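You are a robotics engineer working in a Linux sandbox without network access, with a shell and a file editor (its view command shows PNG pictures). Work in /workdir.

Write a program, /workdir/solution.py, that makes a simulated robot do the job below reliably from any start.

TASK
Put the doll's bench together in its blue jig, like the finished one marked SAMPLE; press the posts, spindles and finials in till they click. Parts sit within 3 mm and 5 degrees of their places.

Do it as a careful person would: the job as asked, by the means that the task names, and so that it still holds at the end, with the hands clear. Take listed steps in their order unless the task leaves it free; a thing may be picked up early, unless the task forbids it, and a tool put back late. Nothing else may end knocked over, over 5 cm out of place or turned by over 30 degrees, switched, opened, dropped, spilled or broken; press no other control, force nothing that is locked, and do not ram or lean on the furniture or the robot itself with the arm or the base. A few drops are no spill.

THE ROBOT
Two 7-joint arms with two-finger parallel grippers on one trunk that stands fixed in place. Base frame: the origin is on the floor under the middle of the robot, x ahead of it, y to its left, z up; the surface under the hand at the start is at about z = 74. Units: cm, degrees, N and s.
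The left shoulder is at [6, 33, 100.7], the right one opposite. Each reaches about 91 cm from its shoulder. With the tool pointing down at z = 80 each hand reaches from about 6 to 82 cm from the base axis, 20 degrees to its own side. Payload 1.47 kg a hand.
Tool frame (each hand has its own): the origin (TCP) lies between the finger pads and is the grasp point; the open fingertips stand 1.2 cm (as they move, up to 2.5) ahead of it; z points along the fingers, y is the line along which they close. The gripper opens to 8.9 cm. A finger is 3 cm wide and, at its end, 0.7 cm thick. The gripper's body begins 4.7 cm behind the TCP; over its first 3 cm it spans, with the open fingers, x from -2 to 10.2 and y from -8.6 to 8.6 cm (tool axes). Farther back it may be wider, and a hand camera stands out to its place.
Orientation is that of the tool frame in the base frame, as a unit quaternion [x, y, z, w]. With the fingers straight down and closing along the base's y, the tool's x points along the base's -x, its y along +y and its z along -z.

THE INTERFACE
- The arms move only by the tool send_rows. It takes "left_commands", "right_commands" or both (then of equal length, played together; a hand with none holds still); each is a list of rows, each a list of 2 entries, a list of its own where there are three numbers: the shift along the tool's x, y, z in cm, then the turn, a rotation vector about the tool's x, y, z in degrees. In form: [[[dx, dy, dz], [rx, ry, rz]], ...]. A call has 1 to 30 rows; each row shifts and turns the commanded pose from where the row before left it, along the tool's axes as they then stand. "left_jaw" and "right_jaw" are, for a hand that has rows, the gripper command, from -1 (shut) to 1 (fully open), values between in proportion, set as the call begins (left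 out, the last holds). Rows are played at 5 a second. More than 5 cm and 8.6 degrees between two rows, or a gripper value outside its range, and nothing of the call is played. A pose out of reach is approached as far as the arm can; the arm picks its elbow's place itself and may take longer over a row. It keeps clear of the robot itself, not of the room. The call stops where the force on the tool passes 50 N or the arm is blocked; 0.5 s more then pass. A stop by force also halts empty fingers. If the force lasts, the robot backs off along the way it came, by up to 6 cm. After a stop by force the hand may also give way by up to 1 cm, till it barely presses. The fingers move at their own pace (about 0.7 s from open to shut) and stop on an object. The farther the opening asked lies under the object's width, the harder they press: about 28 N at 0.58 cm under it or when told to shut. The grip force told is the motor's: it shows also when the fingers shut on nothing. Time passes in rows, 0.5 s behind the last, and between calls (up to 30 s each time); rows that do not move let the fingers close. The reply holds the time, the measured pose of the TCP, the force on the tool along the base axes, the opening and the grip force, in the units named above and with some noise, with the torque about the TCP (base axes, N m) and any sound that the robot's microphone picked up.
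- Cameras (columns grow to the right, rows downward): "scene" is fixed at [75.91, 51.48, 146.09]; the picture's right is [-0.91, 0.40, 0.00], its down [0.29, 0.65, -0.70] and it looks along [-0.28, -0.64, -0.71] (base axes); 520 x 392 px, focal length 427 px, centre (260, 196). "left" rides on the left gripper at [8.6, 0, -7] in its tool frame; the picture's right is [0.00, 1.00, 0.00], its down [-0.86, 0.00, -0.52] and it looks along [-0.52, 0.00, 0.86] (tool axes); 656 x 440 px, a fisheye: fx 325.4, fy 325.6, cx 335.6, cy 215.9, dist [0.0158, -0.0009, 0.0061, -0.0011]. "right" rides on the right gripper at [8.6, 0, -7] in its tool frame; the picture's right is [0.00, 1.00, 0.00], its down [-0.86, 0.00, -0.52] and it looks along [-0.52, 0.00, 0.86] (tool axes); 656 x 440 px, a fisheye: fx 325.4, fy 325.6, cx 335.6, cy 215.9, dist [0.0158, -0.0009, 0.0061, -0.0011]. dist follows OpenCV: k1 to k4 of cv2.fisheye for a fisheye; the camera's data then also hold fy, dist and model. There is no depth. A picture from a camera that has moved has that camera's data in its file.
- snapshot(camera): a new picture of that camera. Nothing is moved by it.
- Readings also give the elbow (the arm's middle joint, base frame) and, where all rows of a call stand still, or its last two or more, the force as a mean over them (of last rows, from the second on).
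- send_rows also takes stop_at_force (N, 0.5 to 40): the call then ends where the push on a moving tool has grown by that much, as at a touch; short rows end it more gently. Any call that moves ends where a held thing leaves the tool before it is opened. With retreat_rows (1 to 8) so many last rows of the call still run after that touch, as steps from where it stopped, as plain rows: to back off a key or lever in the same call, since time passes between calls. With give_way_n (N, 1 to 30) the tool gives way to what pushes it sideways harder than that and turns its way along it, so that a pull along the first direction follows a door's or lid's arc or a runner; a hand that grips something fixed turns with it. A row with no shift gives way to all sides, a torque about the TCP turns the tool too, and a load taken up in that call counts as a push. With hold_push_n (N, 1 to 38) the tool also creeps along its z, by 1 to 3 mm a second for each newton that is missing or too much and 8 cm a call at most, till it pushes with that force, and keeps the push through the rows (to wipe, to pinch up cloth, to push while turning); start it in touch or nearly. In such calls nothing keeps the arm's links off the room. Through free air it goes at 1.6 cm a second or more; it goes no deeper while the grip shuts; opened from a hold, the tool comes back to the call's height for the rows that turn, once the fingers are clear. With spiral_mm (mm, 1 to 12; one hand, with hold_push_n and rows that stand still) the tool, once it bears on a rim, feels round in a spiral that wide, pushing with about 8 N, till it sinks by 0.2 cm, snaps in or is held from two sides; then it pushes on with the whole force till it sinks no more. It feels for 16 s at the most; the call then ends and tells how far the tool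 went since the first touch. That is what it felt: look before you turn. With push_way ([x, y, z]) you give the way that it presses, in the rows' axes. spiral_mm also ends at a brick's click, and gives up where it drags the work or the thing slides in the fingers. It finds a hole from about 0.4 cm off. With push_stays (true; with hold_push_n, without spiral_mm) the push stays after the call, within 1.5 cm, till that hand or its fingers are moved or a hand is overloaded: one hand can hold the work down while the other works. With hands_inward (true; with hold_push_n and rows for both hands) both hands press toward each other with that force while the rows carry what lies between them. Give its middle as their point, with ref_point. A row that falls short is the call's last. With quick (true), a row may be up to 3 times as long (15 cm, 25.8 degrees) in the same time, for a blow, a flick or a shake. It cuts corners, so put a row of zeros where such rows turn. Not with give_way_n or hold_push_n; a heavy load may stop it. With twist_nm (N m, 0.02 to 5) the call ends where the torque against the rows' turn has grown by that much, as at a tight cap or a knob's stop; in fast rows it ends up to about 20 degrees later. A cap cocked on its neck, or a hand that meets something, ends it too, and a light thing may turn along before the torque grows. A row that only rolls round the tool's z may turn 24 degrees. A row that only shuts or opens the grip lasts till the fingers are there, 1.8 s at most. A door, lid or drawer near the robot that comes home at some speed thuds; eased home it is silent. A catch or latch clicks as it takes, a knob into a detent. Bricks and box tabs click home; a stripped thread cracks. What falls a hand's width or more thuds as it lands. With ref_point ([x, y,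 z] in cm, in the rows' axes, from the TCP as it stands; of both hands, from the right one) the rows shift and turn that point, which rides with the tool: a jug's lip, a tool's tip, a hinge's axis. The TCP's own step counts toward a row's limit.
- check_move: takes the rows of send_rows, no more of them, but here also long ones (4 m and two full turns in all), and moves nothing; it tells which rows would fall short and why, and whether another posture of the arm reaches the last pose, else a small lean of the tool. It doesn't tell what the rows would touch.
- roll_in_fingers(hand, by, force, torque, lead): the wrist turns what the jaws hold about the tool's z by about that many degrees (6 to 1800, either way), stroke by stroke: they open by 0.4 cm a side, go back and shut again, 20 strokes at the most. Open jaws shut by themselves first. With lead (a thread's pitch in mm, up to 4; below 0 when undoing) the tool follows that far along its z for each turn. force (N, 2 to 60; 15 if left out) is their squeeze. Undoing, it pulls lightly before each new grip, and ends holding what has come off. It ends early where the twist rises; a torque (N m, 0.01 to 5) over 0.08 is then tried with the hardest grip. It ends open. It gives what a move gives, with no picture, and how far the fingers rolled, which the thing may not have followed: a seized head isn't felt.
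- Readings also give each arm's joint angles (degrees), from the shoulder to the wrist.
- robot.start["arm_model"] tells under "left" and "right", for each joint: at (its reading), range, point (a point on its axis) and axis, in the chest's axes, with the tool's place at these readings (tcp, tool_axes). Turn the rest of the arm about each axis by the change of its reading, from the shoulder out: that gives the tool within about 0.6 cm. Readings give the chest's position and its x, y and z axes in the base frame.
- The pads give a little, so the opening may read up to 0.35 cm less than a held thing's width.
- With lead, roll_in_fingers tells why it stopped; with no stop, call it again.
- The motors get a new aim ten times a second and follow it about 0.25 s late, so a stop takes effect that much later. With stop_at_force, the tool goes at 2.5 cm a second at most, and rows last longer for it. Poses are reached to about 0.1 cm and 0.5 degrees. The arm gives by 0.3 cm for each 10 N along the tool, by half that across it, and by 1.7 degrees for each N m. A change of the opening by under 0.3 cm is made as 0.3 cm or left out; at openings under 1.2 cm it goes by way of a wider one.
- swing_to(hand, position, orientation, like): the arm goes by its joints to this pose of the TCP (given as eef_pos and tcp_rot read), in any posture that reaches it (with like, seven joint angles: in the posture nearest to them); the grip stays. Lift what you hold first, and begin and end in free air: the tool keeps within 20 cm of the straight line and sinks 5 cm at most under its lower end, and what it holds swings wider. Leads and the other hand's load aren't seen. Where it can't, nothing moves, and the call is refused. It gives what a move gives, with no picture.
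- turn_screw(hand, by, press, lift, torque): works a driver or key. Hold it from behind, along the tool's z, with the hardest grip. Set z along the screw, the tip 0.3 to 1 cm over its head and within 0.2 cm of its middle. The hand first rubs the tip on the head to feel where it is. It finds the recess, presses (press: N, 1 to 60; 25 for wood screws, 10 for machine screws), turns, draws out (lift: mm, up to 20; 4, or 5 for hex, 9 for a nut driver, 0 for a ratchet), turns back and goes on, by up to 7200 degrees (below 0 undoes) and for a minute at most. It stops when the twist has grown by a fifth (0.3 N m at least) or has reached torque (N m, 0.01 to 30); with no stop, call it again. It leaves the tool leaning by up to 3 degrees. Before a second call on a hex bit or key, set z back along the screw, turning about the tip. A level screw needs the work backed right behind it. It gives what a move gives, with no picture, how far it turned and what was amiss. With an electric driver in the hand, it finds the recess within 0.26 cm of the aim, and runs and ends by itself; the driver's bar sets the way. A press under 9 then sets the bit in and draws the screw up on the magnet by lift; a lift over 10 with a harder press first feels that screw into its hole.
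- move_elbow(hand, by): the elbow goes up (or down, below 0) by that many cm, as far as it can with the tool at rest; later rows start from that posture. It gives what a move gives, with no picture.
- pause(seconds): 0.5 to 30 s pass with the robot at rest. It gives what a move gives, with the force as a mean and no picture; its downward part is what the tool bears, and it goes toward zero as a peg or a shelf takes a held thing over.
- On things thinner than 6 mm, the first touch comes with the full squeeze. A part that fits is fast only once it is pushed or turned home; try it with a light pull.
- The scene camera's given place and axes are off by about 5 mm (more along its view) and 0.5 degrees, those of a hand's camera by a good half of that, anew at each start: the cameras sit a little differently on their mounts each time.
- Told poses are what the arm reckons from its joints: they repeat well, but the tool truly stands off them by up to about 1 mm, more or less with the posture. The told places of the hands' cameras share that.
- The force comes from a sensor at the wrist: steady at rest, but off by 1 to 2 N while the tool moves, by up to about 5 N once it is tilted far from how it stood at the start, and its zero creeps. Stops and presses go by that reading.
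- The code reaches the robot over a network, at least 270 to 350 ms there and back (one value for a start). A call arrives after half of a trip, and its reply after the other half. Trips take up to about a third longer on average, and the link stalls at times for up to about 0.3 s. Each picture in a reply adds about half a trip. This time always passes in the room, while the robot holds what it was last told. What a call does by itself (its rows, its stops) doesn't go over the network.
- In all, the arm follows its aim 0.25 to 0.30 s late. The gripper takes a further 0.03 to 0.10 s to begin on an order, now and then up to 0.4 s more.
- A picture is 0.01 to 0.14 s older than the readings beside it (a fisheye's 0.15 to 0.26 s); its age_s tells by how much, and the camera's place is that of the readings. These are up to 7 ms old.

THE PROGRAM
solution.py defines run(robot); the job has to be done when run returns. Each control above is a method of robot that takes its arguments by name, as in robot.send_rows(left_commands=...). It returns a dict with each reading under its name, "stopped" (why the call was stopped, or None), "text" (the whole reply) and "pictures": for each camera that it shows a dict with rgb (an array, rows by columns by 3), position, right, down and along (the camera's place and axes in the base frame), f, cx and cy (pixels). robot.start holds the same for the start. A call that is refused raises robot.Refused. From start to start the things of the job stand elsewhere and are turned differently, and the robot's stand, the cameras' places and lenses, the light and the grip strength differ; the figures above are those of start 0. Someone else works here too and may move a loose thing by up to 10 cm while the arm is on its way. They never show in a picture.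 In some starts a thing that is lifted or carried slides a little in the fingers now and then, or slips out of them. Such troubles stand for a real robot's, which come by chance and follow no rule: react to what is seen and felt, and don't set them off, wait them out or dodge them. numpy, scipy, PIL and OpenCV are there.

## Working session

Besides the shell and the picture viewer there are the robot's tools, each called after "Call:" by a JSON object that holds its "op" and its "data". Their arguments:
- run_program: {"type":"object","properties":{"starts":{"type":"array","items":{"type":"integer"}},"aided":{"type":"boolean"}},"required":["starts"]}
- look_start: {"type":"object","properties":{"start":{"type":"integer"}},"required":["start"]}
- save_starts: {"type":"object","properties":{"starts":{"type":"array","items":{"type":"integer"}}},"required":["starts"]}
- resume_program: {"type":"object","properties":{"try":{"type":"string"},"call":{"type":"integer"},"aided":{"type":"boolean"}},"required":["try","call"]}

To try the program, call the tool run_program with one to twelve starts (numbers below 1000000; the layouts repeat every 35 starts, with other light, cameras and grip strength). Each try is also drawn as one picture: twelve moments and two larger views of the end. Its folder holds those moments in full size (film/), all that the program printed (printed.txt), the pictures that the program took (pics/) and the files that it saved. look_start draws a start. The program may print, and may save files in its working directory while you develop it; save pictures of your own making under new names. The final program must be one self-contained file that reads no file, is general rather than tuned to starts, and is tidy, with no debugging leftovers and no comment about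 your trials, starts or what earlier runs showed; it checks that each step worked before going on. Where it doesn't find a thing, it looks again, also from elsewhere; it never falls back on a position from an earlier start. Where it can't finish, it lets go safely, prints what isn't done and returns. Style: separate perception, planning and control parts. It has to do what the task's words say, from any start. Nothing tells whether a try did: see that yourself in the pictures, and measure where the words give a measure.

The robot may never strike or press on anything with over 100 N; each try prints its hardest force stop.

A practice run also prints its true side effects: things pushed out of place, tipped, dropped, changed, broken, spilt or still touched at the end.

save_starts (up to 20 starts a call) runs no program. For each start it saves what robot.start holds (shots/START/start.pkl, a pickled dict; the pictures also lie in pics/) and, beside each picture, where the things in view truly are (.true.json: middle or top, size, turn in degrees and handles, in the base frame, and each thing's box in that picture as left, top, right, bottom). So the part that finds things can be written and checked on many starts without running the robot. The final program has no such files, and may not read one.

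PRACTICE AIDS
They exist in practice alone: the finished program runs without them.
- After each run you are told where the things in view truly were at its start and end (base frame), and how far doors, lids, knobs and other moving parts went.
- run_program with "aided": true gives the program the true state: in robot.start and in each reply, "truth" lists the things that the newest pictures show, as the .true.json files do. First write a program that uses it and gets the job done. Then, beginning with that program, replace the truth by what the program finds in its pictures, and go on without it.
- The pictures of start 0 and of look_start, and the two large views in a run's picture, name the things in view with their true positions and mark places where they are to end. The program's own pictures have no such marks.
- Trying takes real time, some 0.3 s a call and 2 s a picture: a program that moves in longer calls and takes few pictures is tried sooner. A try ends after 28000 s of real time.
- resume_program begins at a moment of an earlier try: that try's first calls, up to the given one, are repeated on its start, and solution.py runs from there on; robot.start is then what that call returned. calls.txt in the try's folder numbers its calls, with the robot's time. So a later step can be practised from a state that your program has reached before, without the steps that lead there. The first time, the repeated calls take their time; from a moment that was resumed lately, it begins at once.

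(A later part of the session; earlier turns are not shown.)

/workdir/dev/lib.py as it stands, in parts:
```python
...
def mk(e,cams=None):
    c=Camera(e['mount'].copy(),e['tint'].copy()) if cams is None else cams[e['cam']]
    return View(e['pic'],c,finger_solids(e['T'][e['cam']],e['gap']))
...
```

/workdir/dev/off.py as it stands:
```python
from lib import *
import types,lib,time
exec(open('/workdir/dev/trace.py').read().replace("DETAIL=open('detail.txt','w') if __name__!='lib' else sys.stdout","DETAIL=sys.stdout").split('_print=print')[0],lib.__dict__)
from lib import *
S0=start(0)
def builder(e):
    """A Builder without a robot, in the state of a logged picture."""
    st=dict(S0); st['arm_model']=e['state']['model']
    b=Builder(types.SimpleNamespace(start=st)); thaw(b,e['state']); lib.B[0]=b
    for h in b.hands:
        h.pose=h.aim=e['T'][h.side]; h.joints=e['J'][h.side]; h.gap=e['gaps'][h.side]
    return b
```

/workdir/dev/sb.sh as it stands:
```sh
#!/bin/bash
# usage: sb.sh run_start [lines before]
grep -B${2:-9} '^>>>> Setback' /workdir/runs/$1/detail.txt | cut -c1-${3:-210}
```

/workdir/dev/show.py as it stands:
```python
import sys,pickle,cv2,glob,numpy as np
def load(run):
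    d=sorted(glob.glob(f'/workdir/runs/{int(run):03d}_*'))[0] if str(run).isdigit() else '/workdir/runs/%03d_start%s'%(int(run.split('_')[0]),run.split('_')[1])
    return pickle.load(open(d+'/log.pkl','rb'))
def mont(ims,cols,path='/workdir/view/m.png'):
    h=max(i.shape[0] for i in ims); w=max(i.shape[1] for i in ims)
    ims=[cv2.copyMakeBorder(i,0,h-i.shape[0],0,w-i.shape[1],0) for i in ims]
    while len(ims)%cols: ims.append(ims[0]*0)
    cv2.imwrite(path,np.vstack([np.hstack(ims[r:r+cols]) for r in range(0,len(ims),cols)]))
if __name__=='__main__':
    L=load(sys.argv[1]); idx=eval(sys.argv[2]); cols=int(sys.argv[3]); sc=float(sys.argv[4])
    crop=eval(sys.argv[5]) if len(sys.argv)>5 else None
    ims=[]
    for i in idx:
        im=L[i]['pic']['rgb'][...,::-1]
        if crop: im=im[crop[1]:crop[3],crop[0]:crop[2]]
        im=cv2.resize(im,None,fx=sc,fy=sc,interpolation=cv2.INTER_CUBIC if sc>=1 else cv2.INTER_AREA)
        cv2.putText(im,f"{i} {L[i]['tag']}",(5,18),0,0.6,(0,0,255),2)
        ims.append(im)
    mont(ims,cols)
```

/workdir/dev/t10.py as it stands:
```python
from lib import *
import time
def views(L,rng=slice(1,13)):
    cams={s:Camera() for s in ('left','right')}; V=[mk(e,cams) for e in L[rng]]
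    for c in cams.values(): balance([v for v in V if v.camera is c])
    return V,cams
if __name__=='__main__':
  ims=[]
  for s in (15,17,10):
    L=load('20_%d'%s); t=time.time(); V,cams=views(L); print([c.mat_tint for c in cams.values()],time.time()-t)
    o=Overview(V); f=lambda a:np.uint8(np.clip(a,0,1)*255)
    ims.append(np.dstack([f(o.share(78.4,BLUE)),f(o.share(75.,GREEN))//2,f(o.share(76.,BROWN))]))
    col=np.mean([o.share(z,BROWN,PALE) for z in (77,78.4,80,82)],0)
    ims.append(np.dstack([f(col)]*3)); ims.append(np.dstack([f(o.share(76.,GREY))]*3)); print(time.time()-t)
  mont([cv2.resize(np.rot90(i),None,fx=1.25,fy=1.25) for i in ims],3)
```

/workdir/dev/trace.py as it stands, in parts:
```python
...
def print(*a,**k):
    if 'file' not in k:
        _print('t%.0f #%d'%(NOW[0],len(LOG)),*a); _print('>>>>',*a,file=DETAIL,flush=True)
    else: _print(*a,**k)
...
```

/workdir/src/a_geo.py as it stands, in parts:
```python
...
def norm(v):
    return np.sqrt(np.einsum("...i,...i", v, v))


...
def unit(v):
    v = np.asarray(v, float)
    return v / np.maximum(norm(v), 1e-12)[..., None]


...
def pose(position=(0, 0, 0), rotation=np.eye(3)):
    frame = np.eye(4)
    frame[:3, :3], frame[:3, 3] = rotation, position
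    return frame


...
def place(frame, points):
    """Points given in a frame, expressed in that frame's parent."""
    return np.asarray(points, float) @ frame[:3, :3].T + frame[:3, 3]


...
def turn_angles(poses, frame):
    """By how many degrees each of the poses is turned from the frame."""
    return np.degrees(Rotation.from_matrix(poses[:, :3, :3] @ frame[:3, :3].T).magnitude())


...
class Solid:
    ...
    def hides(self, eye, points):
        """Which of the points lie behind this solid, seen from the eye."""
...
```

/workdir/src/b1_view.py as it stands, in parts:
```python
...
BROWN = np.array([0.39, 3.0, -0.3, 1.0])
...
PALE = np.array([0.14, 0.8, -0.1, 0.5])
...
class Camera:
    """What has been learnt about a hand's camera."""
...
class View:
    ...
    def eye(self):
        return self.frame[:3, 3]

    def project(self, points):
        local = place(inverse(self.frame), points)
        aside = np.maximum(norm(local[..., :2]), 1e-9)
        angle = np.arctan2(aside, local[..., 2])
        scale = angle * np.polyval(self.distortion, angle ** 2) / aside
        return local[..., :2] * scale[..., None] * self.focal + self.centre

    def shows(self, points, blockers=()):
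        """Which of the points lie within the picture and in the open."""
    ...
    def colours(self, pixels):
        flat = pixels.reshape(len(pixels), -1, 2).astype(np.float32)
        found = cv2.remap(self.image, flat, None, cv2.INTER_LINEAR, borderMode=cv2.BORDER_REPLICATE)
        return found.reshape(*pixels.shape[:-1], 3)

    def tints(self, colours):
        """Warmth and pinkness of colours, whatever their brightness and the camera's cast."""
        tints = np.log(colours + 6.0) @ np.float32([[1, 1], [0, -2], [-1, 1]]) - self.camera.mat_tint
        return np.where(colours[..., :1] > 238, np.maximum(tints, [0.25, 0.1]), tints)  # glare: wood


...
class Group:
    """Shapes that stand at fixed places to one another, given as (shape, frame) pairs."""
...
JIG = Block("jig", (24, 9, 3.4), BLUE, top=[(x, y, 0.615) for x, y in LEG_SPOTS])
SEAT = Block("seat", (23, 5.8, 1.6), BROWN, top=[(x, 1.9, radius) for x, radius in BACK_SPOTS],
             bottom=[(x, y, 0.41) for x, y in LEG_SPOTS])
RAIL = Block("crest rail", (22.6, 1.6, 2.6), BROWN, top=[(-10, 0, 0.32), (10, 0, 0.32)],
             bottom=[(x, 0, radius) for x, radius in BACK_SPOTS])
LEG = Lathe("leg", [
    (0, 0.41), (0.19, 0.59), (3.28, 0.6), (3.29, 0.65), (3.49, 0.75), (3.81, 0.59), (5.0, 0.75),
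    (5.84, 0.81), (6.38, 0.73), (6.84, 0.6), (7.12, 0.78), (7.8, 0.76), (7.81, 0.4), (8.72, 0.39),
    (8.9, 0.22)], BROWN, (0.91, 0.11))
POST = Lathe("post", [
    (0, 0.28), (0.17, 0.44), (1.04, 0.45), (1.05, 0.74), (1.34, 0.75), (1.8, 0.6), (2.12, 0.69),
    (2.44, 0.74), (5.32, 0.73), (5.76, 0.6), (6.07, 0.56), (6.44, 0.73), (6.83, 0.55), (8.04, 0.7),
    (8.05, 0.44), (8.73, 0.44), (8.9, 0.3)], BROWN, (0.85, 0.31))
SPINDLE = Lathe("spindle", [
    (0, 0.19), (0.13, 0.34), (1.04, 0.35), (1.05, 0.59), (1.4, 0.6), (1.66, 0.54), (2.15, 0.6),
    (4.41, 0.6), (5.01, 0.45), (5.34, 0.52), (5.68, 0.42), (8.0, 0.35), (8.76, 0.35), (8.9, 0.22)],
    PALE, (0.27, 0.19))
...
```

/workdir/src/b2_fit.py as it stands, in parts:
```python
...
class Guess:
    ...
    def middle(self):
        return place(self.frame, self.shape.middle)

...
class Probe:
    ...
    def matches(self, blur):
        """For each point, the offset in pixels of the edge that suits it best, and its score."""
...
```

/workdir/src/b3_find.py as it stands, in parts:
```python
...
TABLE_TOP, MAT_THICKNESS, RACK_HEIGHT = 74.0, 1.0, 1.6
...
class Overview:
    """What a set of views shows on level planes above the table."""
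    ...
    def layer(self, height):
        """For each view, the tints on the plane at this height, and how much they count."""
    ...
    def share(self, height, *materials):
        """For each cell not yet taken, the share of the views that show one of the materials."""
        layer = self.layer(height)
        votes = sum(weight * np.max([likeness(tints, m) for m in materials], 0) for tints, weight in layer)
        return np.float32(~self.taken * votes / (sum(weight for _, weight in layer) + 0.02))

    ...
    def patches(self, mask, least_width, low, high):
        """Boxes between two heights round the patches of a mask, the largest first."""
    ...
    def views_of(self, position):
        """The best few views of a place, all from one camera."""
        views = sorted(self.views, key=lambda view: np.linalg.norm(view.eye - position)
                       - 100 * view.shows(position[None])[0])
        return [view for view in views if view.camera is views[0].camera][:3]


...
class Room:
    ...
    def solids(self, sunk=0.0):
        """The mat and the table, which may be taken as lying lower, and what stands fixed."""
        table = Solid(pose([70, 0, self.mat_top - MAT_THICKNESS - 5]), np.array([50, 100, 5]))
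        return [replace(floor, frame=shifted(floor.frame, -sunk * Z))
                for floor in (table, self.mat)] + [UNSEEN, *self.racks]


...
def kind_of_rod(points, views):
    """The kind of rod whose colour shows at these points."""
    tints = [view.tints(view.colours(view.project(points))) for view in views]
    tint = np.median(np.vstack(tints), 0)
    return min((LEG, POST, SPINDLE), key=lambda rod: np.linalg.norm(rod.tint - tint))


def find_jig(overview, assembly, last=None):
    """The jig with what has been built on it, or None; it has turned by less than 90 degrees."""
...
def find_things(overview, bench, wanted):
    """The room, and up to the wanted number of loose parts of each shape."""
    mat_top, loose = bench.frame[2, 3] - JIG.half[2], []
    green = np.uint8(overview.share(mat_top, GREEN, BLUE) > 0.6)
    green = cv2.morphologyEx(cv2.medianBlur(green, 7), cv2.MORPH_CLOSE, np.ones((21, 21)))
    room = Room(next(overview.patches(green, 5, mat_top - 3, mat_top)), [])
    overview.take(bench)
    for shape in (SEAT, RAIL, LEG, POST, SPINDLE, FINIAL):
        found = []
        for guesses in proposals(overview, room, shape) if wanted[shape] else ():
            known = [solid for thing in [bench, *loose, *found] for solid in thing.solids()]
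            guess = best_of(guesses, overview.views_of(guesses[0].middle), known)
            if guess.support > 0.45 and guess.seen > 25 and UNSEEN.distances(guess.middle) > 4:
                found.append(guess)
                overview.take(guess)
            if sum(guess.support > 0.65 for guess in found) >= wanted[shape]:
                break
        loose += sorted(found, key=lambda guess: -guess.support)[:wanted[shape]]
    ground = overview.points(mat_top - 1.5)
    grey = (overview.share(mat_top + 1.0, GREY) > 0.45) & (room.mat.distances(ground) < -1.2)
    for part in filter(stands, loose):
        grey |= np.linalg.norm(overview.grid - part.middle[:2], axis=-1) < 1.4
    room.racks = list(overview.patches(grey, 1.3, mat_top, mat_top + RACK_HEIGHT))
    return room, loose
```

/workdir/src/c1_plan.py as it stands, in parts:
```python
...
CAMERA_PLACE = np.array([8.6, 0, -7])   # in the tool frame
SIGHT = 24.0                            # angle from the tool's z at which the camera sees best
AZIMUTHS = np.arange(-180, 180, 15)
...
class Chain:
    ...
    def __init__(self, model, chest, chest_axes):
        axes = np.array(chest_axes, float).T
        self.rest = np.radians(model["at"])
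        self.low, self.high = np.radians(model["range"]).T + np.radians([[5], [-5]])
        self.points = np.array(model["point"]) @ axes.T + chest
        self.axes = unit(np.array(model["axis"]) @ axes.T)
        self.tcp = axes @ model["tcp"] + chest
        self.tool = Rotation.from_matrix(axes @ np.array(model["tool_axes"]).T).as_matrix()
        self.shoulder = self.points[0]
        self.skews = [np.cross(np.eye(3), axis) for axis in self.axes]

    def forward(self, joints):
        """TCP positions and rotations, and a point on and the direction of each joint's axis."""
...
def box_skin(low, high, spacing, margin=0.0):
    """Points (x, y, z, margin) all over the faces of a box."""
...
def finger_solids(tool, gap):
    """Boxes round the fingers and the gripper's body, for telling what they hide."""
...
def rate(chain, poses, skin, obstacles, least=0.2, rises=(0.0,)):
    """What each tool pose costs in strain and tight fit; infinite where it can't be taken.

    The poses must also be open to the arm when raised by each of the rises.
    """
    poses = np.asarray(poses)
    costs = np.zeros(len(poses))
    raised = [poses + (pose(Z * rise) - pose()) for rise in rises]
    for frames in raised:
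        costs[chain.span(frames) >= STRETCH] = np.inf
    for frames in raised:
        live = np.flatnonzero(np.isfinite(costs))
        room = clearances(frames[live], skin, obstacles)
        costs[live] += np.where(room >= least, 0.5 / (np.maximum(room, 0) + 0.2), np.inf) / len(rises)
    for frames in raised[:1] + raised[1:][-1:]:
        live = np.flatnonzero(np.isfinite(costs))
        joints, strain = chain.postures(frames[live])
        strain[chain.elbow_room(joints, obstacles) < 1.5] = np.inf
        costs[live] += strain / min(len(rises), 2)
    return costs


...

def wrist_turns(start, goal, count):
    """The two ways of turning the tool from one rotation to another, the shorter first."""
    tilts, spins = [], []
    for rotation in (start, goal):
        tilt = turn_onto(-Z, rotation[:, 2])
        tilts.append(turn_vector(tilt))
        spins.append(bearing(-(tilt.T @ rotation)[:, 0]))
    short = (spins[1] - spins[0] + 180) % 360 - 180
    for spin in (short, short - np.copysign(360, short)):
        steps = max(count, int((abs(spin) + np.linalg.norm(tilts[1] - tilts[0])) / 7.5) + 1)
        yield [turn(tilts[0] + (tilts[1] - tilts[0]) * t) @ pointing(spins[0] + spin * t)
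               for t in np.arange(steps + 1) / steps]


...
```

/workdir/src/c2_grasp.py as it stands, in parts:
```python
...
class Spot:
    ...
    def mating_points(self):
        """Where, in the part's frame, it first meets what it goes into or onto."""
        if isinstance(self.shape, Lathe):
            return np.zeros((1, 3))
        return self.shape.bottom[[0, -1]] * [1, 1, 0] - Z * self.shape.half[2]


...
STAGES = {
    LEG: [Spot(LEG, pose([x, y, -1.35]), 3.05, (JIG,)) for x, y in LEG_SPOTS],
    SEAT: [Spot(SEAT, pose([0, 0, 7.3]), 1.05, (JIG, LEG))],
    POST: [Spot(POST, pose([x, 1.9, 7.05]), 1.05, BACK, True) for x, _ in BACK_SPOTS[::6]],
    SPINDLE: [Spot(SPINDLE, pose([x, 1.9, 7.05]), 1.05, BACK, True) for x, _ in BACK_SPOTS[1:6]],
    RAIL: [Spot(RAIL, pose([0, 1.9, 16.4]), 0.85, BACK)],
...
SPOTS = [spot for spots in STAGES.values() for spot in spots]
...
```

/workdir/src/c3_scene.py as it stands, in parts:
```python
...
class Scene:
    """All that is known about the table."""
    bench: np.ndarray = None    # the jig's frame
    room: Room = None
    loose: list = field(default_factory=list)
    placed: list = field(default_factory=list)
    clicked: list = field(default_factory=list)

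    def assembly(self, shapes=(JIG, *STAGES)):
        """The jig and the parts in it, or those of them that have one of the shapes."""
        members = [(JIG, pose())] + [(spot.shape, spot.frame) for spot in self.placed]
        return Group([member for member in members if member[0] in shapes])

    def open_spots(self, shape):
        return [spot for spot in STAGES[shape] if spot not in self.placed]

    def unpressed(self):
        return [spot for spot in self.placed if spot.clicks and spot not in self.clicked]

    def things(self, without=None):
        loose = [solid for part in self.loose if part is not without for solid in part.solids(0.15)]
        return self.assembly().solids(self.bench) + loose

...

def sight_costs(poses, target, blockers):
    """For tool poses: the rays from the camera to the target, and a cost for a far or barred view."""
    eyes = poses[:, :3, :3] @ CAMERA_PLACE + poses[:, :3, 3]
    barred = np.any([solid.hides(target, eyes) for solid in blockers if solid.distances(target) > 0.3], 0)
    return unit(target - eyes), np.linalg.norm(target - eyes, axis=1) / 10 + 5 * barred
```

```bash
cd /workdir && grep -v '^      ' runs/023_start5/detail.txt | cut -c1-200 | tail -n +151 | tail -62; cat runs/023_start29/printed.txt runs/023_start33/printed.txt
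```

```text
PRESS t1078 right cost 1.1 lean 10 False
  push [-0.3  0.3  3.9] [ 0.01  0.06 -0.04] False
  push [-0.4 -0.1  7.9] [ 0.13  0.04 -0.04] False
  push [-0.6  0.1 12.9] [ 0.14  0.07 -0.06] False
  push [-0.5  0.1 16.6] [ 0.11  0.1  -0.07] False
  push [-0.8 -0.2 20.6] [ 0.08  0.01 -0.2 ] True
STEP 36 t1107.2
STEP 37 t1107.2
PICK t1107 ('crest rail', 'left', array([78.9,  9.2, 76.2]), 'cost 2.7 lean 42', 12)
  refit study moved [-0.15  0.01  0.2 ] turn 6.4 sup 0.92 n215
PICK t1127 ('crest rail', 'left', array([78.8,  9.3, 76.4]), 'cost 3.2 lean 42', 12)
  refit recheck moved [ 0.01 -0.01 -0.05] turn 0.3 sup 0.89 n47
STEP 38 t1139.3
  watch True lean 42 ray [ 17.  10. -11.]
  measure views 2 base 0.88 n1068 [63.69  5.81 76.76] yaw -87.9 tilt 0.1 part 0.78 n121 rel [-0.08 -0.08  2.84] yaw 179.6 tilt 0.4 rival 0 ['0.78', '0.76']
  miss [[0.16, -0.06, -1.76], [-0.0, -0.06, -1.62]]
  measure views 2 base 0.88 n948 [63.66  5.79 76.75] yaw -87.8 tilt 0.0 part 0.74 n119 rel [-0.05  0.02  1.21] yaw 180.0 tilt 0.4 rival 0 ['0.74', '0.74']
  miss [[-0.01, -0.05, -0.05], [-0.01, -0.05, -0.07]]
  lower 3 N depth 0.84 [ 0.2 -0.6  1.4] False
  judge views 2 base 0.89 n826 [63.72  5.83 76.78] yaw -87.9 tilt 0.2 part 0.86 n203 rel [-0.03  0.01 -0.02] yaw -0.0 tilt 0.3 rival 0 ['0.86', '0.86']
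STEP 39 t1172.3
STEP 40 t1172.3
PICK t1172 ('finial', 'right', array([ 43.2, -13.2,  74.7]), 'cost 1.1 lean 0', 13)
  refit study moved [-0.01 -0.03  0.05] turn 0.6 sup 0.78 n152
PICK t1190 ('finial', 'right', array([ 43.1, -13.2,  74.7]), 'cost 1.1 lean 0', 13)
  refit recheck moved [-0.04  0.01 -0.  ] turn 0.2 sup 1.00 n74
STEP 41 t1209.6
  watch True lean 90 ray [ -4. -17. -10.]
  measure views 2 base 0.72 n571 [63.63  5.91 76.66] yaw -87.9 tilt 0.0 part 0.90 n116 rel [ 0.12 -0.04  3.1 ] yaw 120.4 tilt 0.2 rival 1 ['0.91', '0.90']
  miss [[0.03, 0.12, -2.0]]
  measure views 2 base 0.76 n547 [63.61  5.9  76.67] yaw -87.9 tilt 0.0 part 0.78 n119 rel [ 0.04 -0.03  1.1 ] yaw 120.9 tilt 0.2 rival 0 ['0.78', '0.79']
  miss [[0.03, 0.04, -0.0]]
  lower 3 N depth 0.70 [1.  0.1 2.4] False
  judge views 2 base 0.73 n543 [63.6   5.87 76.74] yaw -87.9 tilt 0.1 part 0.91 n122 rel [ 0.02 -0.02  0.11] yaw 0.0 tilt 0.3 rival 0 ['0.91', '0.90']
STEP 42 t1237.1
PRESS t1237 left cost 1.1 lean 0 15
  push [ 0.4 -0.3  3.9] [ 0.02 -0.   -0.04] False
  push [-0.1  0.4  8.3] [ 0.12  0.01 -0.07] False
  push [ 0.   0.7 14.1] [ 0.11 -0.03 -0.1 ] False
  push [-0.3  0.6 17.4] [ 0.14 -0.   -0.21] True
STEP 43 t1283.2
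PICK t1283 ('finial', 'right', array([ 50.2, -27.6,  75.7]), 'cost 2.4 lean 6', 14)
  refit study moved [ 0.01 -0.04  0.04] turn 2.9 sup 0.92 n167
PICK t1298 ('finial', 'right', array([ 50.2, -27.6,  75.7]), 'cost 1.3 lean 0', 14)
  refit recheck moved [-0.04  0.01  0.  ] turn 0.0 sup 0.94 n80
STEP 44 t1315.0
  watch True lean 90 ray [  8. -13.  -4.]
  measure views 2 base 0.90 n368 [63.77  5.88 76.67] yaw -88.2 tilt 0.1 part 0.76 n128 rel [-0.08 -0.03  2.68] yaw 179.8 tilt 0.3 rival 0 ['0.76', '0.70']
  miss [[0.04, -0.08, -1.58]]
  measure views 2 base 0.90 n377 [63.73  5.78 76.64] yaw -88.1 tilt 0.2 part 0.77 n104 rel [-0.06 -0.05  1.11] yaw 179.2 tilt 0.4 rival 1 ['0.76', '0.77']
  miss [[0.05, -0.06, -0.01]]
  lower 3 N depth 0.69 [-0.5 -0.2  1.7] False
  judge views 2 base 0.89 n332 [63.73  5.9  76.67] yaw -88.2 tilt 0.0 part 0.84 n94 rel [ 0.03 -0.    0.11] yaw 0.1 tilt 0.2 rival 0 ['0.84', '0.29']
STEP 45 t1353.7
PRESS t1354 right cost 1.6 lean 10 0
  push [-0.8  0.4  4.7] [ 0.08  0.02 -0.05] False
  push [-0.6  0.1  9. ] [ 0.07  0.02 -0.07] False
  push [-0.7 -0.2 12.7] [ 0.09  0.02 -0.09] False
  push [-1.2 -0.8 16.9] [ 0.14  0.   -0.19] True
STEP 46 t1404.4
>>>> The bench is put together.
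>>>> real 2260 cpu 141 from 06:57
t719 #87 Setback: the bench is no longer where it was seen
t974 #127 Setback: the spindle can't be made out in the fingers
t1051 #141 Setback: the spindle can't be made out in the fingers
t1058 #141 Setback: no free place was found for the spindle
t1068 #141 Not done: spindle not in place, spindle not in place, crest rail not in place, finial not in place, finial not in place
t1068 #141 real 1662 cpu 113 from 06:57
t257 #36 Setback: no leg was found within reach
t487 #71 Setback: the bench is no longer where it was seen
t1008 #126 Setback: the left hand was stopped: stopped in row 3 (left hand): the held thing left the tool; the commanded pose is now the measured one
t1015 #126 Not done: spindle not in place, spindle not in place, crest rail not in place, finial not in place, finial not in place, spindle not clicked in
t1015 #126 real 1512 cpu 128 from 06:57
```

```bash
cd /workdir && dev/sb.sh 023_start29 7 190; echo ======; dev/sb.sh 023_start33 7 190
```

```text
      r t713.5 n18 p[64.79  4.55 95.79] e[ 0.3  -0.03 -0.05] a[-0.  -0.2 -0.1] F[-0.3 -0.2 -0.7] g0.84   
      l t715.2 n1 p[ 56.14  55.01 100.91] e[0.14 0.02 0.23] a[ 0.   0.6 -0.1] F[ 0.   0.  -0.1] g8.89 [1.0]  
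      l t719.2 n15 p[59.59 14.45 88.49] e[0.09 0.05 0.06] a[0.  0.6 0.1] F[ 1.3 -0.1  0.4] g8.89   
  watch True lean 25 ray [  7. -12. -14.]
      picture 85 measure right
      picture 86 measure left
  measure views 1 base 0.19 n133 [63.23  1.73 76.95] yaw -90.2 tilt 0.0 part 0.36 n146 rel [-0.14 -0.43  2.95] yaw 179.9 tilt 2.2 rival 1 ['0.32', '0.36']
>>>> Setback: the bench is no longer where it was seen
--
      r t966.3 n8 p[65.15 -1.88 94.38] e[0.07 0.03 0.08] a[-0.2  0.1 -0.1] F[-0.5  0.  -0.4] g0.84   
      r t968.8 n8 p[65.18 -1.99 94.42] e[ 0.09 -0.03  0.12] a[-0.2  0.1 -0.1] F[-0.2  0.1 -0.2] g0.84   
      r t971.3 n8 p[65.2  -1.89 94.4 ] e[0.14 0.   0.1 ] a[-0.2  0.1 -0.1] F[-0.2 -0.1 -0.1] g0.84   
      r t973.8 n8 p[65.15 -1.88 94.4 ] e[0.13 0.05 0.1 ] a[-0.2  0.1 -0.1] F[-0.3 -0.4 -0.4] g0.84   
      picture 125 measure right
      picture 126 measure left
  measure views 2 base 0.75 n778 [63.53  1.91 76.79] yaw -94.6 tilt 0.1 part 0.34 n195 rel [-0.19  0.01  1.4 ] yaw 179.4 tilt 0.1 rival 1 ['0.39', '0.34']
>>>> Setback: the spindle can't be made out in the fingers
--
STEP 32 t1029.9
      r t1045.8 n25 p[65.07 -2.07 95.97] e[-0.01 -0.03  0.01] a[-0.  0. -0.] F[-0.2 -0.3 -0.3] g0.84   
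      l t1050.9 n20 p[66.84  4.37 94.19] e[ 0.15 -0.02 -0.07] a[ 0.1  0.  -0.1] F[0.6 0.8 0.4] g8.89   
  watch True lean 15 ray [ -5. -17. -10.]
      picture 139 measure right
      picture 140 measure left
  measure views 2 base 0.76 n830 [63.49  1.88 76.74] yaw -94.6 tilt 0.2 part 0.40 n224 rel [ 0.39 -0.04  3.03] yaw -180.0 tilt 1.8 rival 1 ['0.40', '0.40']
>>>> Setback: the spindle can't be made out in the fingers
      l t1057.5 n20 p[ 56.12  55.02 100.64] e[ 0.12  0.03 -0.04] a[-0.1 -0.2  0.3] F[0.  0.6 0.3] g8.89   
>>>> Setback: no free place was found for the spindle
======
  lower 3 N depth 2.93 [0.6 0.2 0.1] False
      l t255.5 n1 p[60.93  4.02 84.5 ] e[ 0.01 -0.2  -0.01] a[ 0.3  0.  -0.1] F[ 0.2 -0.1  0.2] g2.97 [-0.33588896232650356]  
      l t257.2 n4 p[60.97  4.03 88.01] e[ 0.05 -0.19  0.  ] a[ 0.3 -0.1 -0.1] F[ 0.  -0.2  0. ] g2.97   
      picture 34 judge left
      picture 35 judge right
  judge views 2 base 0.90 n282 [62.5  12.01 76.72] yaw -90.0 tilt 0.1 part 0.83 n175 rel [ 0.01 -0.01  0.05] yaw -0.0 tilt 0.1 rival 0 ['0.83', '0.31']
STEP 5 t257.2
>>>> Setback: no leg was found within reach
--
  measure views 2 base 0.98 n121 [62.47 12.11 76.69] yaw -90.0 tilt 0.1 part 0.86 n300 rel [ 0.02 -0.15  3.07] yaw 0.5 tilt 0.4 rival 0 ['0.86', '0.86']
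  miss [[0.21, 0.04, -1.67], [0.07, 0.01, -1.77]]
      l t484.5 n7 p[62.4  11.71 86.77] e[-0.11 -0.15  0.  ] a[-0.1  0.2  0.4] F[ 0.3 -0.2 -1.2] g5.79   
      l t486.9 n8 p[62.53 11.88 86.77] e[-0.1  -0.13  0.  ] a[-0.4 -0.   0.5] F[ 0.2 -0.2 -1.3] g5.79   
      picture 69 measure left
      picture 70 measure right
  measure views 1 base 0.00 n0 [62.47 12.11 76.69] yaw -90.0 tilt 0.0 part 0.86 n104 rel [-0.02  0.06  1.3 ] yaw 0.0 tilt 0.4 rival 1 ['0.86', '0.86']
>>>> Setback: the bench is no longer where it was seen
--
      picture 125 judge left
  judge views 2 base 0.78 n877 [62.54 12.05 76.73] yaw -89.9 tilt 0.1 part 0.90 n218 rel [ 0.02 -0.01  0.16] yaw -0.0 tilt 0.4 rival 0 ['0.90', '0.65']
STEP 30 t994.9
PRESS t995 left cost 0.4 lean 0 False
      r t1002.7 n24 p[ 55.7  -55.06 100.7 ] e[-0.29 -0.06 -0.01] a[-0.1  0.2 -0.3] F[0.6 0.2 0. ] g2.25   
      l t1006.5 n1 p[66.23 17.93 94.2 ] e[ 0.1  -0.03 -0.1 ] a[-0.1  0.6  0. ] F[-1.   0.2 -0.1] g0.69 [-1.0]  
      l t1007.9 n18 p[65.95 16.97 94.7 ] e[ 1.53  4.92 -2.61] a[-19.7  26.3  73.4] F[ 0.5  0.4 -0.2] g0.00  row 3 (left hand): the held thing left the tool; the commanded pose is now the mea
>>>> Setback: the left hand was stopped: stopped in row 3 (left hand): the held thing left the tool; the commanded pose is now the measured one
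```

```bash
cd /workdir/dev && cat t11.py; cat truth.py; grep -A1 SURVEY ../runs/023_start33/detail.txt | cut -c1-700; python3 show.py 23_33 "[0,1,4,5]" 2 0.8
```

```text
from lib import *
from t10 import views
import time,lib,sys
N={'doll bench leg':'leg','doll bench seat':'seat','crest rail':'crest rail','pale back spindle':'spindle','thick back post':'post','acorn finial':'finial'}
def note(g,G):
    if g.support<0.6 and VERB: print('     ',g.shape.name,g.middle.round(1),[(round(x.support,2),x.seen) for x in G])
lib.NOTE=note; VERB=len(sys.argv)>1
for s in (15,16,17,10,12,28):
    L=load('20_%d'%s); t=time.time(); V,cams=views(L); T=L[0]['truth']
    b=find_jig(Overview(V),Group([(JIG,pose())])); out='%d jig %s %.2f'%(s,show_pose(b.frame),b.support)
    for side in ('right','left'):
        C=[mk(e,cams) for e in L[13:] if e['cam']==side]
        calibrate(b,C)
        out+=' %.2f'%b.support
    room,loose=find_things(Overview(V),b,Counter(x.shape for x in SPOTS)); print(out,'t%.0f'%(time.time()-t),'mat',room.mat.frame[:2,3].round(1),(2*room.mat.half[:2]).round(1),'racks',[(2*r.half[:2]).round(1).tolist() for r in room.racks])
    row=[]
    for t in T:
        if t['name'] not in N: continue
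        g=min(loose,key=lambda g:np.linalg.norm(g.middle-t['centre'])); e=np.linalg.norm(g.middle-t['centre'])
        row.append('%s%s e%.2f s%.2f'%(t['name'].split()[-1][:4],'' if g.shape.name==N[t['name']] and e<1 else '!!!',e,g.support))
        if 'seat' in t['name'] or 'rail' in t['name']: row[-1]+=' y%.0f/%.0f t%.0f/%.0f'%(bearing(g.frame[:3,0]),t['yaw'],angle_between(g.frame[:3,2],Z),t['tilt'])
        if 'fini' in t['name']: row[-1]+=' y%.0f/%.0f'%(bearing(g.frame[:3,2]),t['yaw'])
    print('  ',len(loose),' | '.join(row))
import json,pickle,numpy as np
def truth(i):
    out=[]
    for c in ['scene','left','right']:
        for t in json.load(open(f'/workdir/shots/{i}/pics/000_{c}.true.json'))['things']:
            if not any(o['name']==t['name'] and o['centre']==t['centre'] for o in out): out.append(t)
    return out
def start(i): return pickle.load(open(f'/workdir/shots/{i}/start.pkl','rb'))
SURVEY jig [62.5  12.04 76.68] yaw -89.9 tilt 0.1 mat [64.25 12.55] [32.4 83.4] racks [([68.0, -14.0], [20.1, 3.0]), ([68.0, 38.0], [8.4, 2.7]), ([55.0, 37.0], [2.8, 5.3]), ([55.0, 32.0], [4.2, 2.7]), ([55.0, -13.0], [5.4, 2.4]), ([55.0, 42.0], [3.0, 2.7])]
    seat [43.3 11.7 75.6] 0.96 | cres [72.6 -7.8 76.4] 0.92 | leg [55.  35.4 79.5] 0.77 | leg [55.  31.  79.5] 0.74 | post [68.  35.  79.6] 0.96 | post [68.  41.  79.6] 0.89 | spin [ 68.  -14.3  79.6] 0.86 | spin [68.  -9.8 79.6] 0.82 | spin [ 68.  -23.1  79.6] 0.81 | spin [ 68.  -18.7  79.6] 0.80 | spin [68.  -5.5 79.6] 0.78 | fini [44.3 -6.2 74.7] 0.98 | fini [53.7 -5.  75.7] 0.79
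--
SURVEY jig [62.5  11.97 76.76] yaw -90.1 tilt 0.1 mat [64.25 12.4 ] [83.1 32.4] racks [([68.0, -14.0], [20.1, 3.0]), ([55.0, 41.0], [10.0, 2.9]), ([68.0, 38.0], [8.4, 2.7]), ([55.0, 32.0], [5.7, 2.4]), ([55.0, -13.0], [5.4, 2.1])]
    seat [43.3 11.7 75.6] 0.98 | cres [72.6 -7.7 76.3] 0.93 | leg [55.  39.8 79.5] 0.77 | leg [55.  44.2 79.5] 0.75 | post [68.  35.  79.7] 0.95 | post [68.  41.  79.6] 0.91 | spin [ 68.  -18.6  79.6] 0.85 | spin [ 68.  -23.1  79.6] 0.83 | spin [ 68.  -14.3  79.7] 0.83 | spin [68.  -9.8 79.6] 0.82 | spin [68.  -5.4 79.7] 0.76 | fini [44.3 -6.2 74.7] 0.98 | fini [53.7 -5.  75.7] 0.80
--
SURVEY jig [62.5  12.05 76.65] yaw -90.0 tilt 0.1 mat [64.25 12.55] [83.4 32.4] racks [([69.0, -12.0], [8.7, 3.3]), ([68.0, 38.0], [8.7, 2.7]), ([68.0, -20.0], [7.8, 3.0]), ([55.0, -13.0], [5.4, 2.4]), ([55.0, 38.0], [3.9, 2.7]), ([55.0, 34.0], [3.6, 2.7]), ([55.0, 43.0], [3.6, 2.7]), ([68.0, -5.0], [3.0, 2.7])]
    cres [72.6 -7.7 76.3] 0.95 | post [68.  41.  79.6] 0.83 | post [68.  35.  79.6] 0.81 | spin [ 68.  -18.6  79.6] 0.83 | spin [ 68.  -23.   79.6] 0.80 | spin [68.  -9.8 79.6] 0.80 | spin [68.  -5.4 79.6] 0.75 | spin [ 68.  -14.2  79.6] 0.74 | fini [44.2 -6.2 74.6] 1.00 | fini [53.7 -4.9 75.7] 0.86
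```

View /workdir/view/m.png

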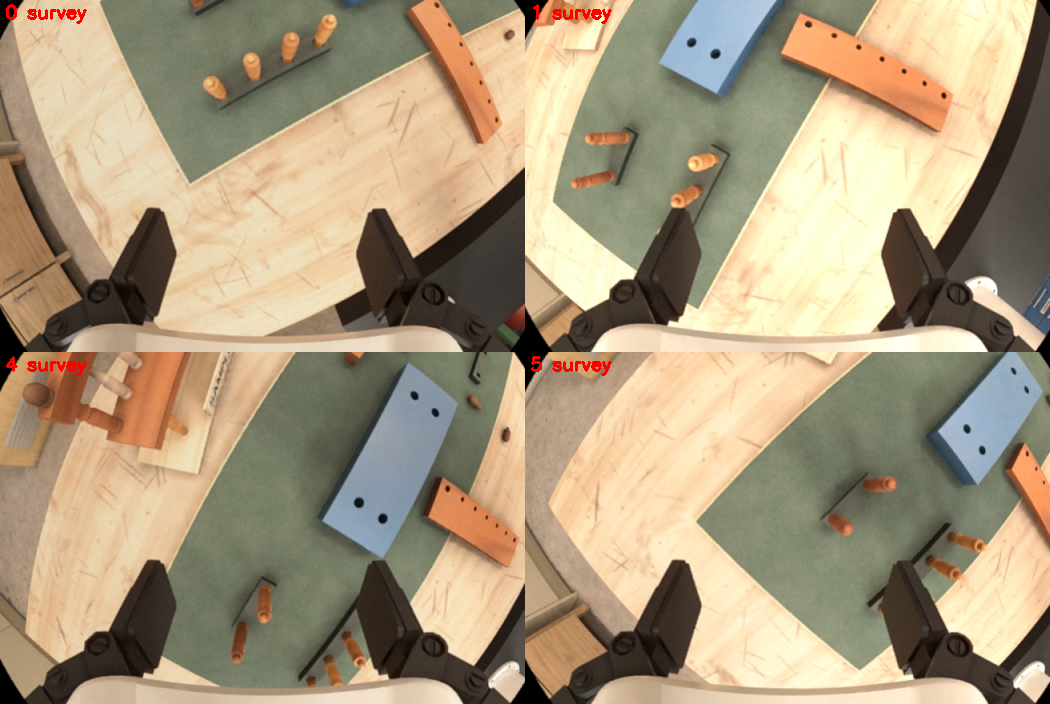

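```bash
cd /workdir/dev && cat > t14.py <<'EOF'
from off import *
L=load('23_33'); e=L[22]
cams={s:Camera(*[x.copy() for x in e['state']['cams'][s]]) for s in ('left','right')}
V=[mk(x,cams) for x in L[:12]]
print([x['tag'] for x in L[:24]])
o=Overview(V); b=find_jig(o,Group([(JIG,pose())]))
room,loose=find_things(Overview(V),b,Counter(x.shape for x in SPOTS))
print([(g.shape.name,g.middle.round(1)) for g in loose])
level=room.mat_top+0.4
o=Overview(V)
for y in (31,35.4,39.8,44.2):
    p=np.array([55,y]); i,j=np.unravel_index(norm(o.grid-p).argmin(),o.taken.shape)
    print(y,[o.share(level+up,BROWN,PALE)[i,j].round(2) for up in (1.6,3,4.6,6.6)],[round(float(w[i,j]),2) for t,w in o.layer(level+3)])
    pts=[55,y,level]+np.linspace(2,7,6)[:,None]*Z
    vs=o.views_of(pts[2]); print([V.index(v) for v in vs],kind_of_rod(pts,vs).name,[np.median(v.tints(v.colours(v.project(pts))),0).round(2) for v in vs],[v.shows(pts).astype(int) for v in vs])
shares=np.min([o.share(level + up, BROWN, PALE) for up in (1.6, 3, 4.6, 6.6)], 0)
print([p.round(1) for p,_ in o.matches(shares,0.9,0.9,0.3)])
EOF
python3 t14.py
```

```text
['survey', 'survey', 'survey', 'survey', 'survey', 'survey', 'survey', 'survey', 'survey', 'survey', 'survey', 'survey', 'calib', 'calib', 'calib', 'calib', 'calib', 'calib', 'calib', 'calib', 'calib', 'calib', 'recheck', 'measure']
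[('seat', array([43.3, 11.7, 75.6])), ('crest rail', array([72.6, -7.8, 76.4])), ('leg', array([55. , 35.4, 79.5])), ('leg', array([55. , 31. , 79.6])), ('post', array([68. , 35. , 79.7])), ('post', array([68. , 41. , 79.7])), ('spindle', array([ 68. , -14.3,  79.6])), ('spindle', array([68. , -9.8, 79.6])), ('spindle', array([ 68. , -23.1,  79.7])), ('spindle', array([ 68. , -18.7,  79.6])), ('spindle', array([68. , -5.5, 79.6])), ('finial', array([44.3, -6.2, 74.7])), ('finial', array([53.7, -5. , 75.7]))]
31 [np.float32(0.99), np.float32(0.99), np.float32(0.99), np.float32(0.99)] [1.0, 1.0, 0.0, 0.0, 0.0, 1.0, 0.0, 0.0, 0.0, 0.0, 0.0, 0.0]
[1, 0, 5] leg [array([0.79, 0.1 ]), array([0.79, 0.09]), array([0.98, 0.12])] [array([1, 1, 1, 1, 1, 1]), array([1, 1, 1, 1, 1, 1]), array([1, 1, 1, 1, 1, 1])]
35.4 [np.float32(1.0), np.float32(1.0), np.float32(1.0), np.float32(0.99)] [1.0, 1.0, 0.0, 0.0, 1.0, 1.0, 0.0, 0.0, 0.0, 0.0, 0.0, 0.0]
[0, 1, 5] leg [array([0.83, 0.12]), array([0.9 , 0.17]), array([1.05, 0.14])] [array([1, 1, 1, 1, 1, 1]), array([1, 1, 1, 1, 1, 1]), array([1, 1, 1, 1, 1, 1])]
39.8 [np.float32(0.99), np.float32(0.98), np.float32(0.98), np.float32(0.98)] [1.0, 0.0, 0.0, 0.0, 0.0, 0.0, 0.0, 0.0, 0.0, 0.0, 0.0, 0.0]
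[0, 1, 5] spindle [array([0.75, 0.12]), array([0.18, 0.24]), array([0.18, 0.25])] [array([1, 1, 1, 1, 1, 1]), array([0, 0, 0, 0, 0, 0]), array([0, 0, 0, 0, 0, 0])]
44.2 [np.float32(0.98), np.float32(0.98), np.float32(0.98), np.float32(0.98)] [1.0, 0.0, 0.0, 0.0, 0.0, 0.0, 0.0, 0.0, 0.0, 0.0, 0.0, 0.0]
[0, 5, 1] spindle [array([0.73, 0.1 ]), array([0.34, 0.2 ]), array([0.19, 0.24])] [array([1, 1, 1, 1, 1, 1]), array([0, 0, 0, 0, 0, 0]), array([0, 0, 0, 0, 0, 0])]
[array([55.1, 39.7]), array([55.1, 44.2]), array([68. , 40.9]), array([ 68., -23.]), array([55.1, 31. ]), array([68. , -9.8]), array([55.1, 35.5]), array([68. , -5.6]), array([ 68. , -14.3]), array([68. , 34.9]), array([ 68.3, -18.8]), array([73.1,  0.4]), array([28.7, 34.3]), array([ 27.8, -34.4]), array([47.3, 50.8]), array([44. , 54.4])]
```

```bash
cd /workdir && cp -r src bak/src_23 && python3 - <<'EOF'
import re
def sub(path, old, new, count=1):
    s=open(path).read()
    assert old in s, (path, old[:60])
    open(path,'w').write(s.replace(old,new,count))

# perception
sub('src/b3_find.py','''    tints = [view.tints(view.colours(view.project(points))) for view in views]
    tint = np.median(np.vstack(tints), 0)
    return min((LEG, POST, SPINDLE), key=lambda rod: np.linalg.norm(rod.tint - tint))''',
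'''    tints = np.vstack([view.tints(view.colours(view.project(points)))[view.shows(points)] for view in views])
    if not len(tints):
        return None
    return min((LEG, POST, SPINDLE), key=lambda rod: np.linalg.norm(rod.tint - np.median(tints, 0)))''')
sub('src/b3_find.py','''    room.racks = list(overview.patches(grey, 1.3, mat_top, mat_top + RACK_HEIGHT))''',
'''    grey = cv2.morphologyEx(cv2.medianBlur(np.uint8(grey), 5), cv2.MORPH_CLOSE, np.ones((13, 13)))
    room.racks = list(overview.patches(grey, 1.3, mat_top, mat_top + RACK_HEIGHT))''')

# planning
sub('src/c1_plan.py','''SIGHT = 24.0 ''','''CAMERA_AXES = np.array([[0, 1, 0], [-0.86, 0, -0.52], [-0.52, 0, 0.86]]).T     # right, down, along
SIGHT = 24.0 ''')
sub('src/c1_plan.py','''        self.skews = [np.cross(np.eye(3), axis) for axis in self.axes]
''','''        self.skews = [np.cross(np.eye(3), axis) for axis in self.axes]
        self.shunned = []   # tool poses at which something has just gone wrong
''')
sub('src/c1_plan.py','''    costs = np.zeros(len(poses))
    raised =''','''    costs = np.zeros(len(poses))
    for frame in chain.shunned:
        costs += 2 * (norm(poses[:, :3, 3] - frame[:3, 3]) < 7) * (turn_angles(poses, frame) < 25)
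    raised =''')
sub('src/c1_plan.py','''def wrist_turns(''','''def sight_lines(poses, points):
    """For each tool pose: its camera's place, and the rays from there to each of the points."""
    eyes = (poses[:, :3, :3] @ CAMERA_PLACE + poses[:, :3, 3])[:, None]
    return eyes, points - eyes


def in_sight(poses, gap, points, blockers, backdrops=()):
    """For each tool pose, the share of the points that its camera has in the picture and in the open.

    Points in line with one of the backdrops would not stand out, and don't count.
    """
    eyes, rays = sight_lines(poses, points)
    local = rays @ poses[:, :3, :3]
    seen = (np.abs(unit(local) @ CAMERA_AXES - Z) < [0.75, 0.52, 0.6]).all(-1)
    for solid in finger_solids(pose(), gap):
        seen &= ~solid.hides(CAMERA_PLACE, CAMERA_PLACE + local)
    for solid in blockers:
        seen &= ~solid.hides(eyes, points)
    for solid in backdrops:
        seen &= ~solid.hides(eyes, points + 12 * unit(rays))
    return seen.mean(1)


def wrist_turns(''')

sub('src/c3_scene.py','''    clicked: list = field(default_factory=list)

    def assembly(self, shapes=(JIG, *STAGES)):
        """The jig and the parts in it, or those of them that have one of the shapes."""
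        members = [(JIG, pose())] + [(spot.shape, spot.frame) for spot in self.placed]
''','''    clicked: list = field(default_factory=list)
    doubtful: Spot = None       # counted as placed, but yet to be looked at

    def assembly(self, shapes=(JIG, *STAGES), without=None):
        """The jig and the parts in it, or those of them that have one of the shapes."""
        members = [(JIG, pose())] + [(spot.shape, spot.frame) for spot in self.placed if spot is not without]
''')
s=open('src/c3_scene.py').read()
s=s[:s.index('def sight_costs')]+'''def sight_costs(scene, spot, part, poses, gap, blockers):
    """For each tool pose, how badly its camera would see a part go into its spot, and the bench."""
    heights = np.linspace(0.2, part.solids()[0].half[2], 4)
    points = place(part.frame, np.vstack([spot.mating_points() + Z * height for height in heights]))
    marks = np.vstack([place(solid.frame, box_skin(-solid.half - 0.2, solid.half + 0.2, 4)[:, :3])
                       for solid in scene.assembly(set(spot.base) & {JIG, SEAT, RAIL}).solids(scene.bench)])
    rods = scene.assembly((LEG, POST, SPINDLE)).solids(scene.bench, 0.6) if len(points) == 4 else []
    blockers = blockers + scene.things()
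    return (5 * (1 - in_sight(poses, gap, points, blockers, rods))
            + 0.6 / (0.15 + in_sight(poses, gap, marks, blockers + part.solids())))
'''
open('src/c3_scene.py','w').write(s)
EOF
```

```text
(no output)
```

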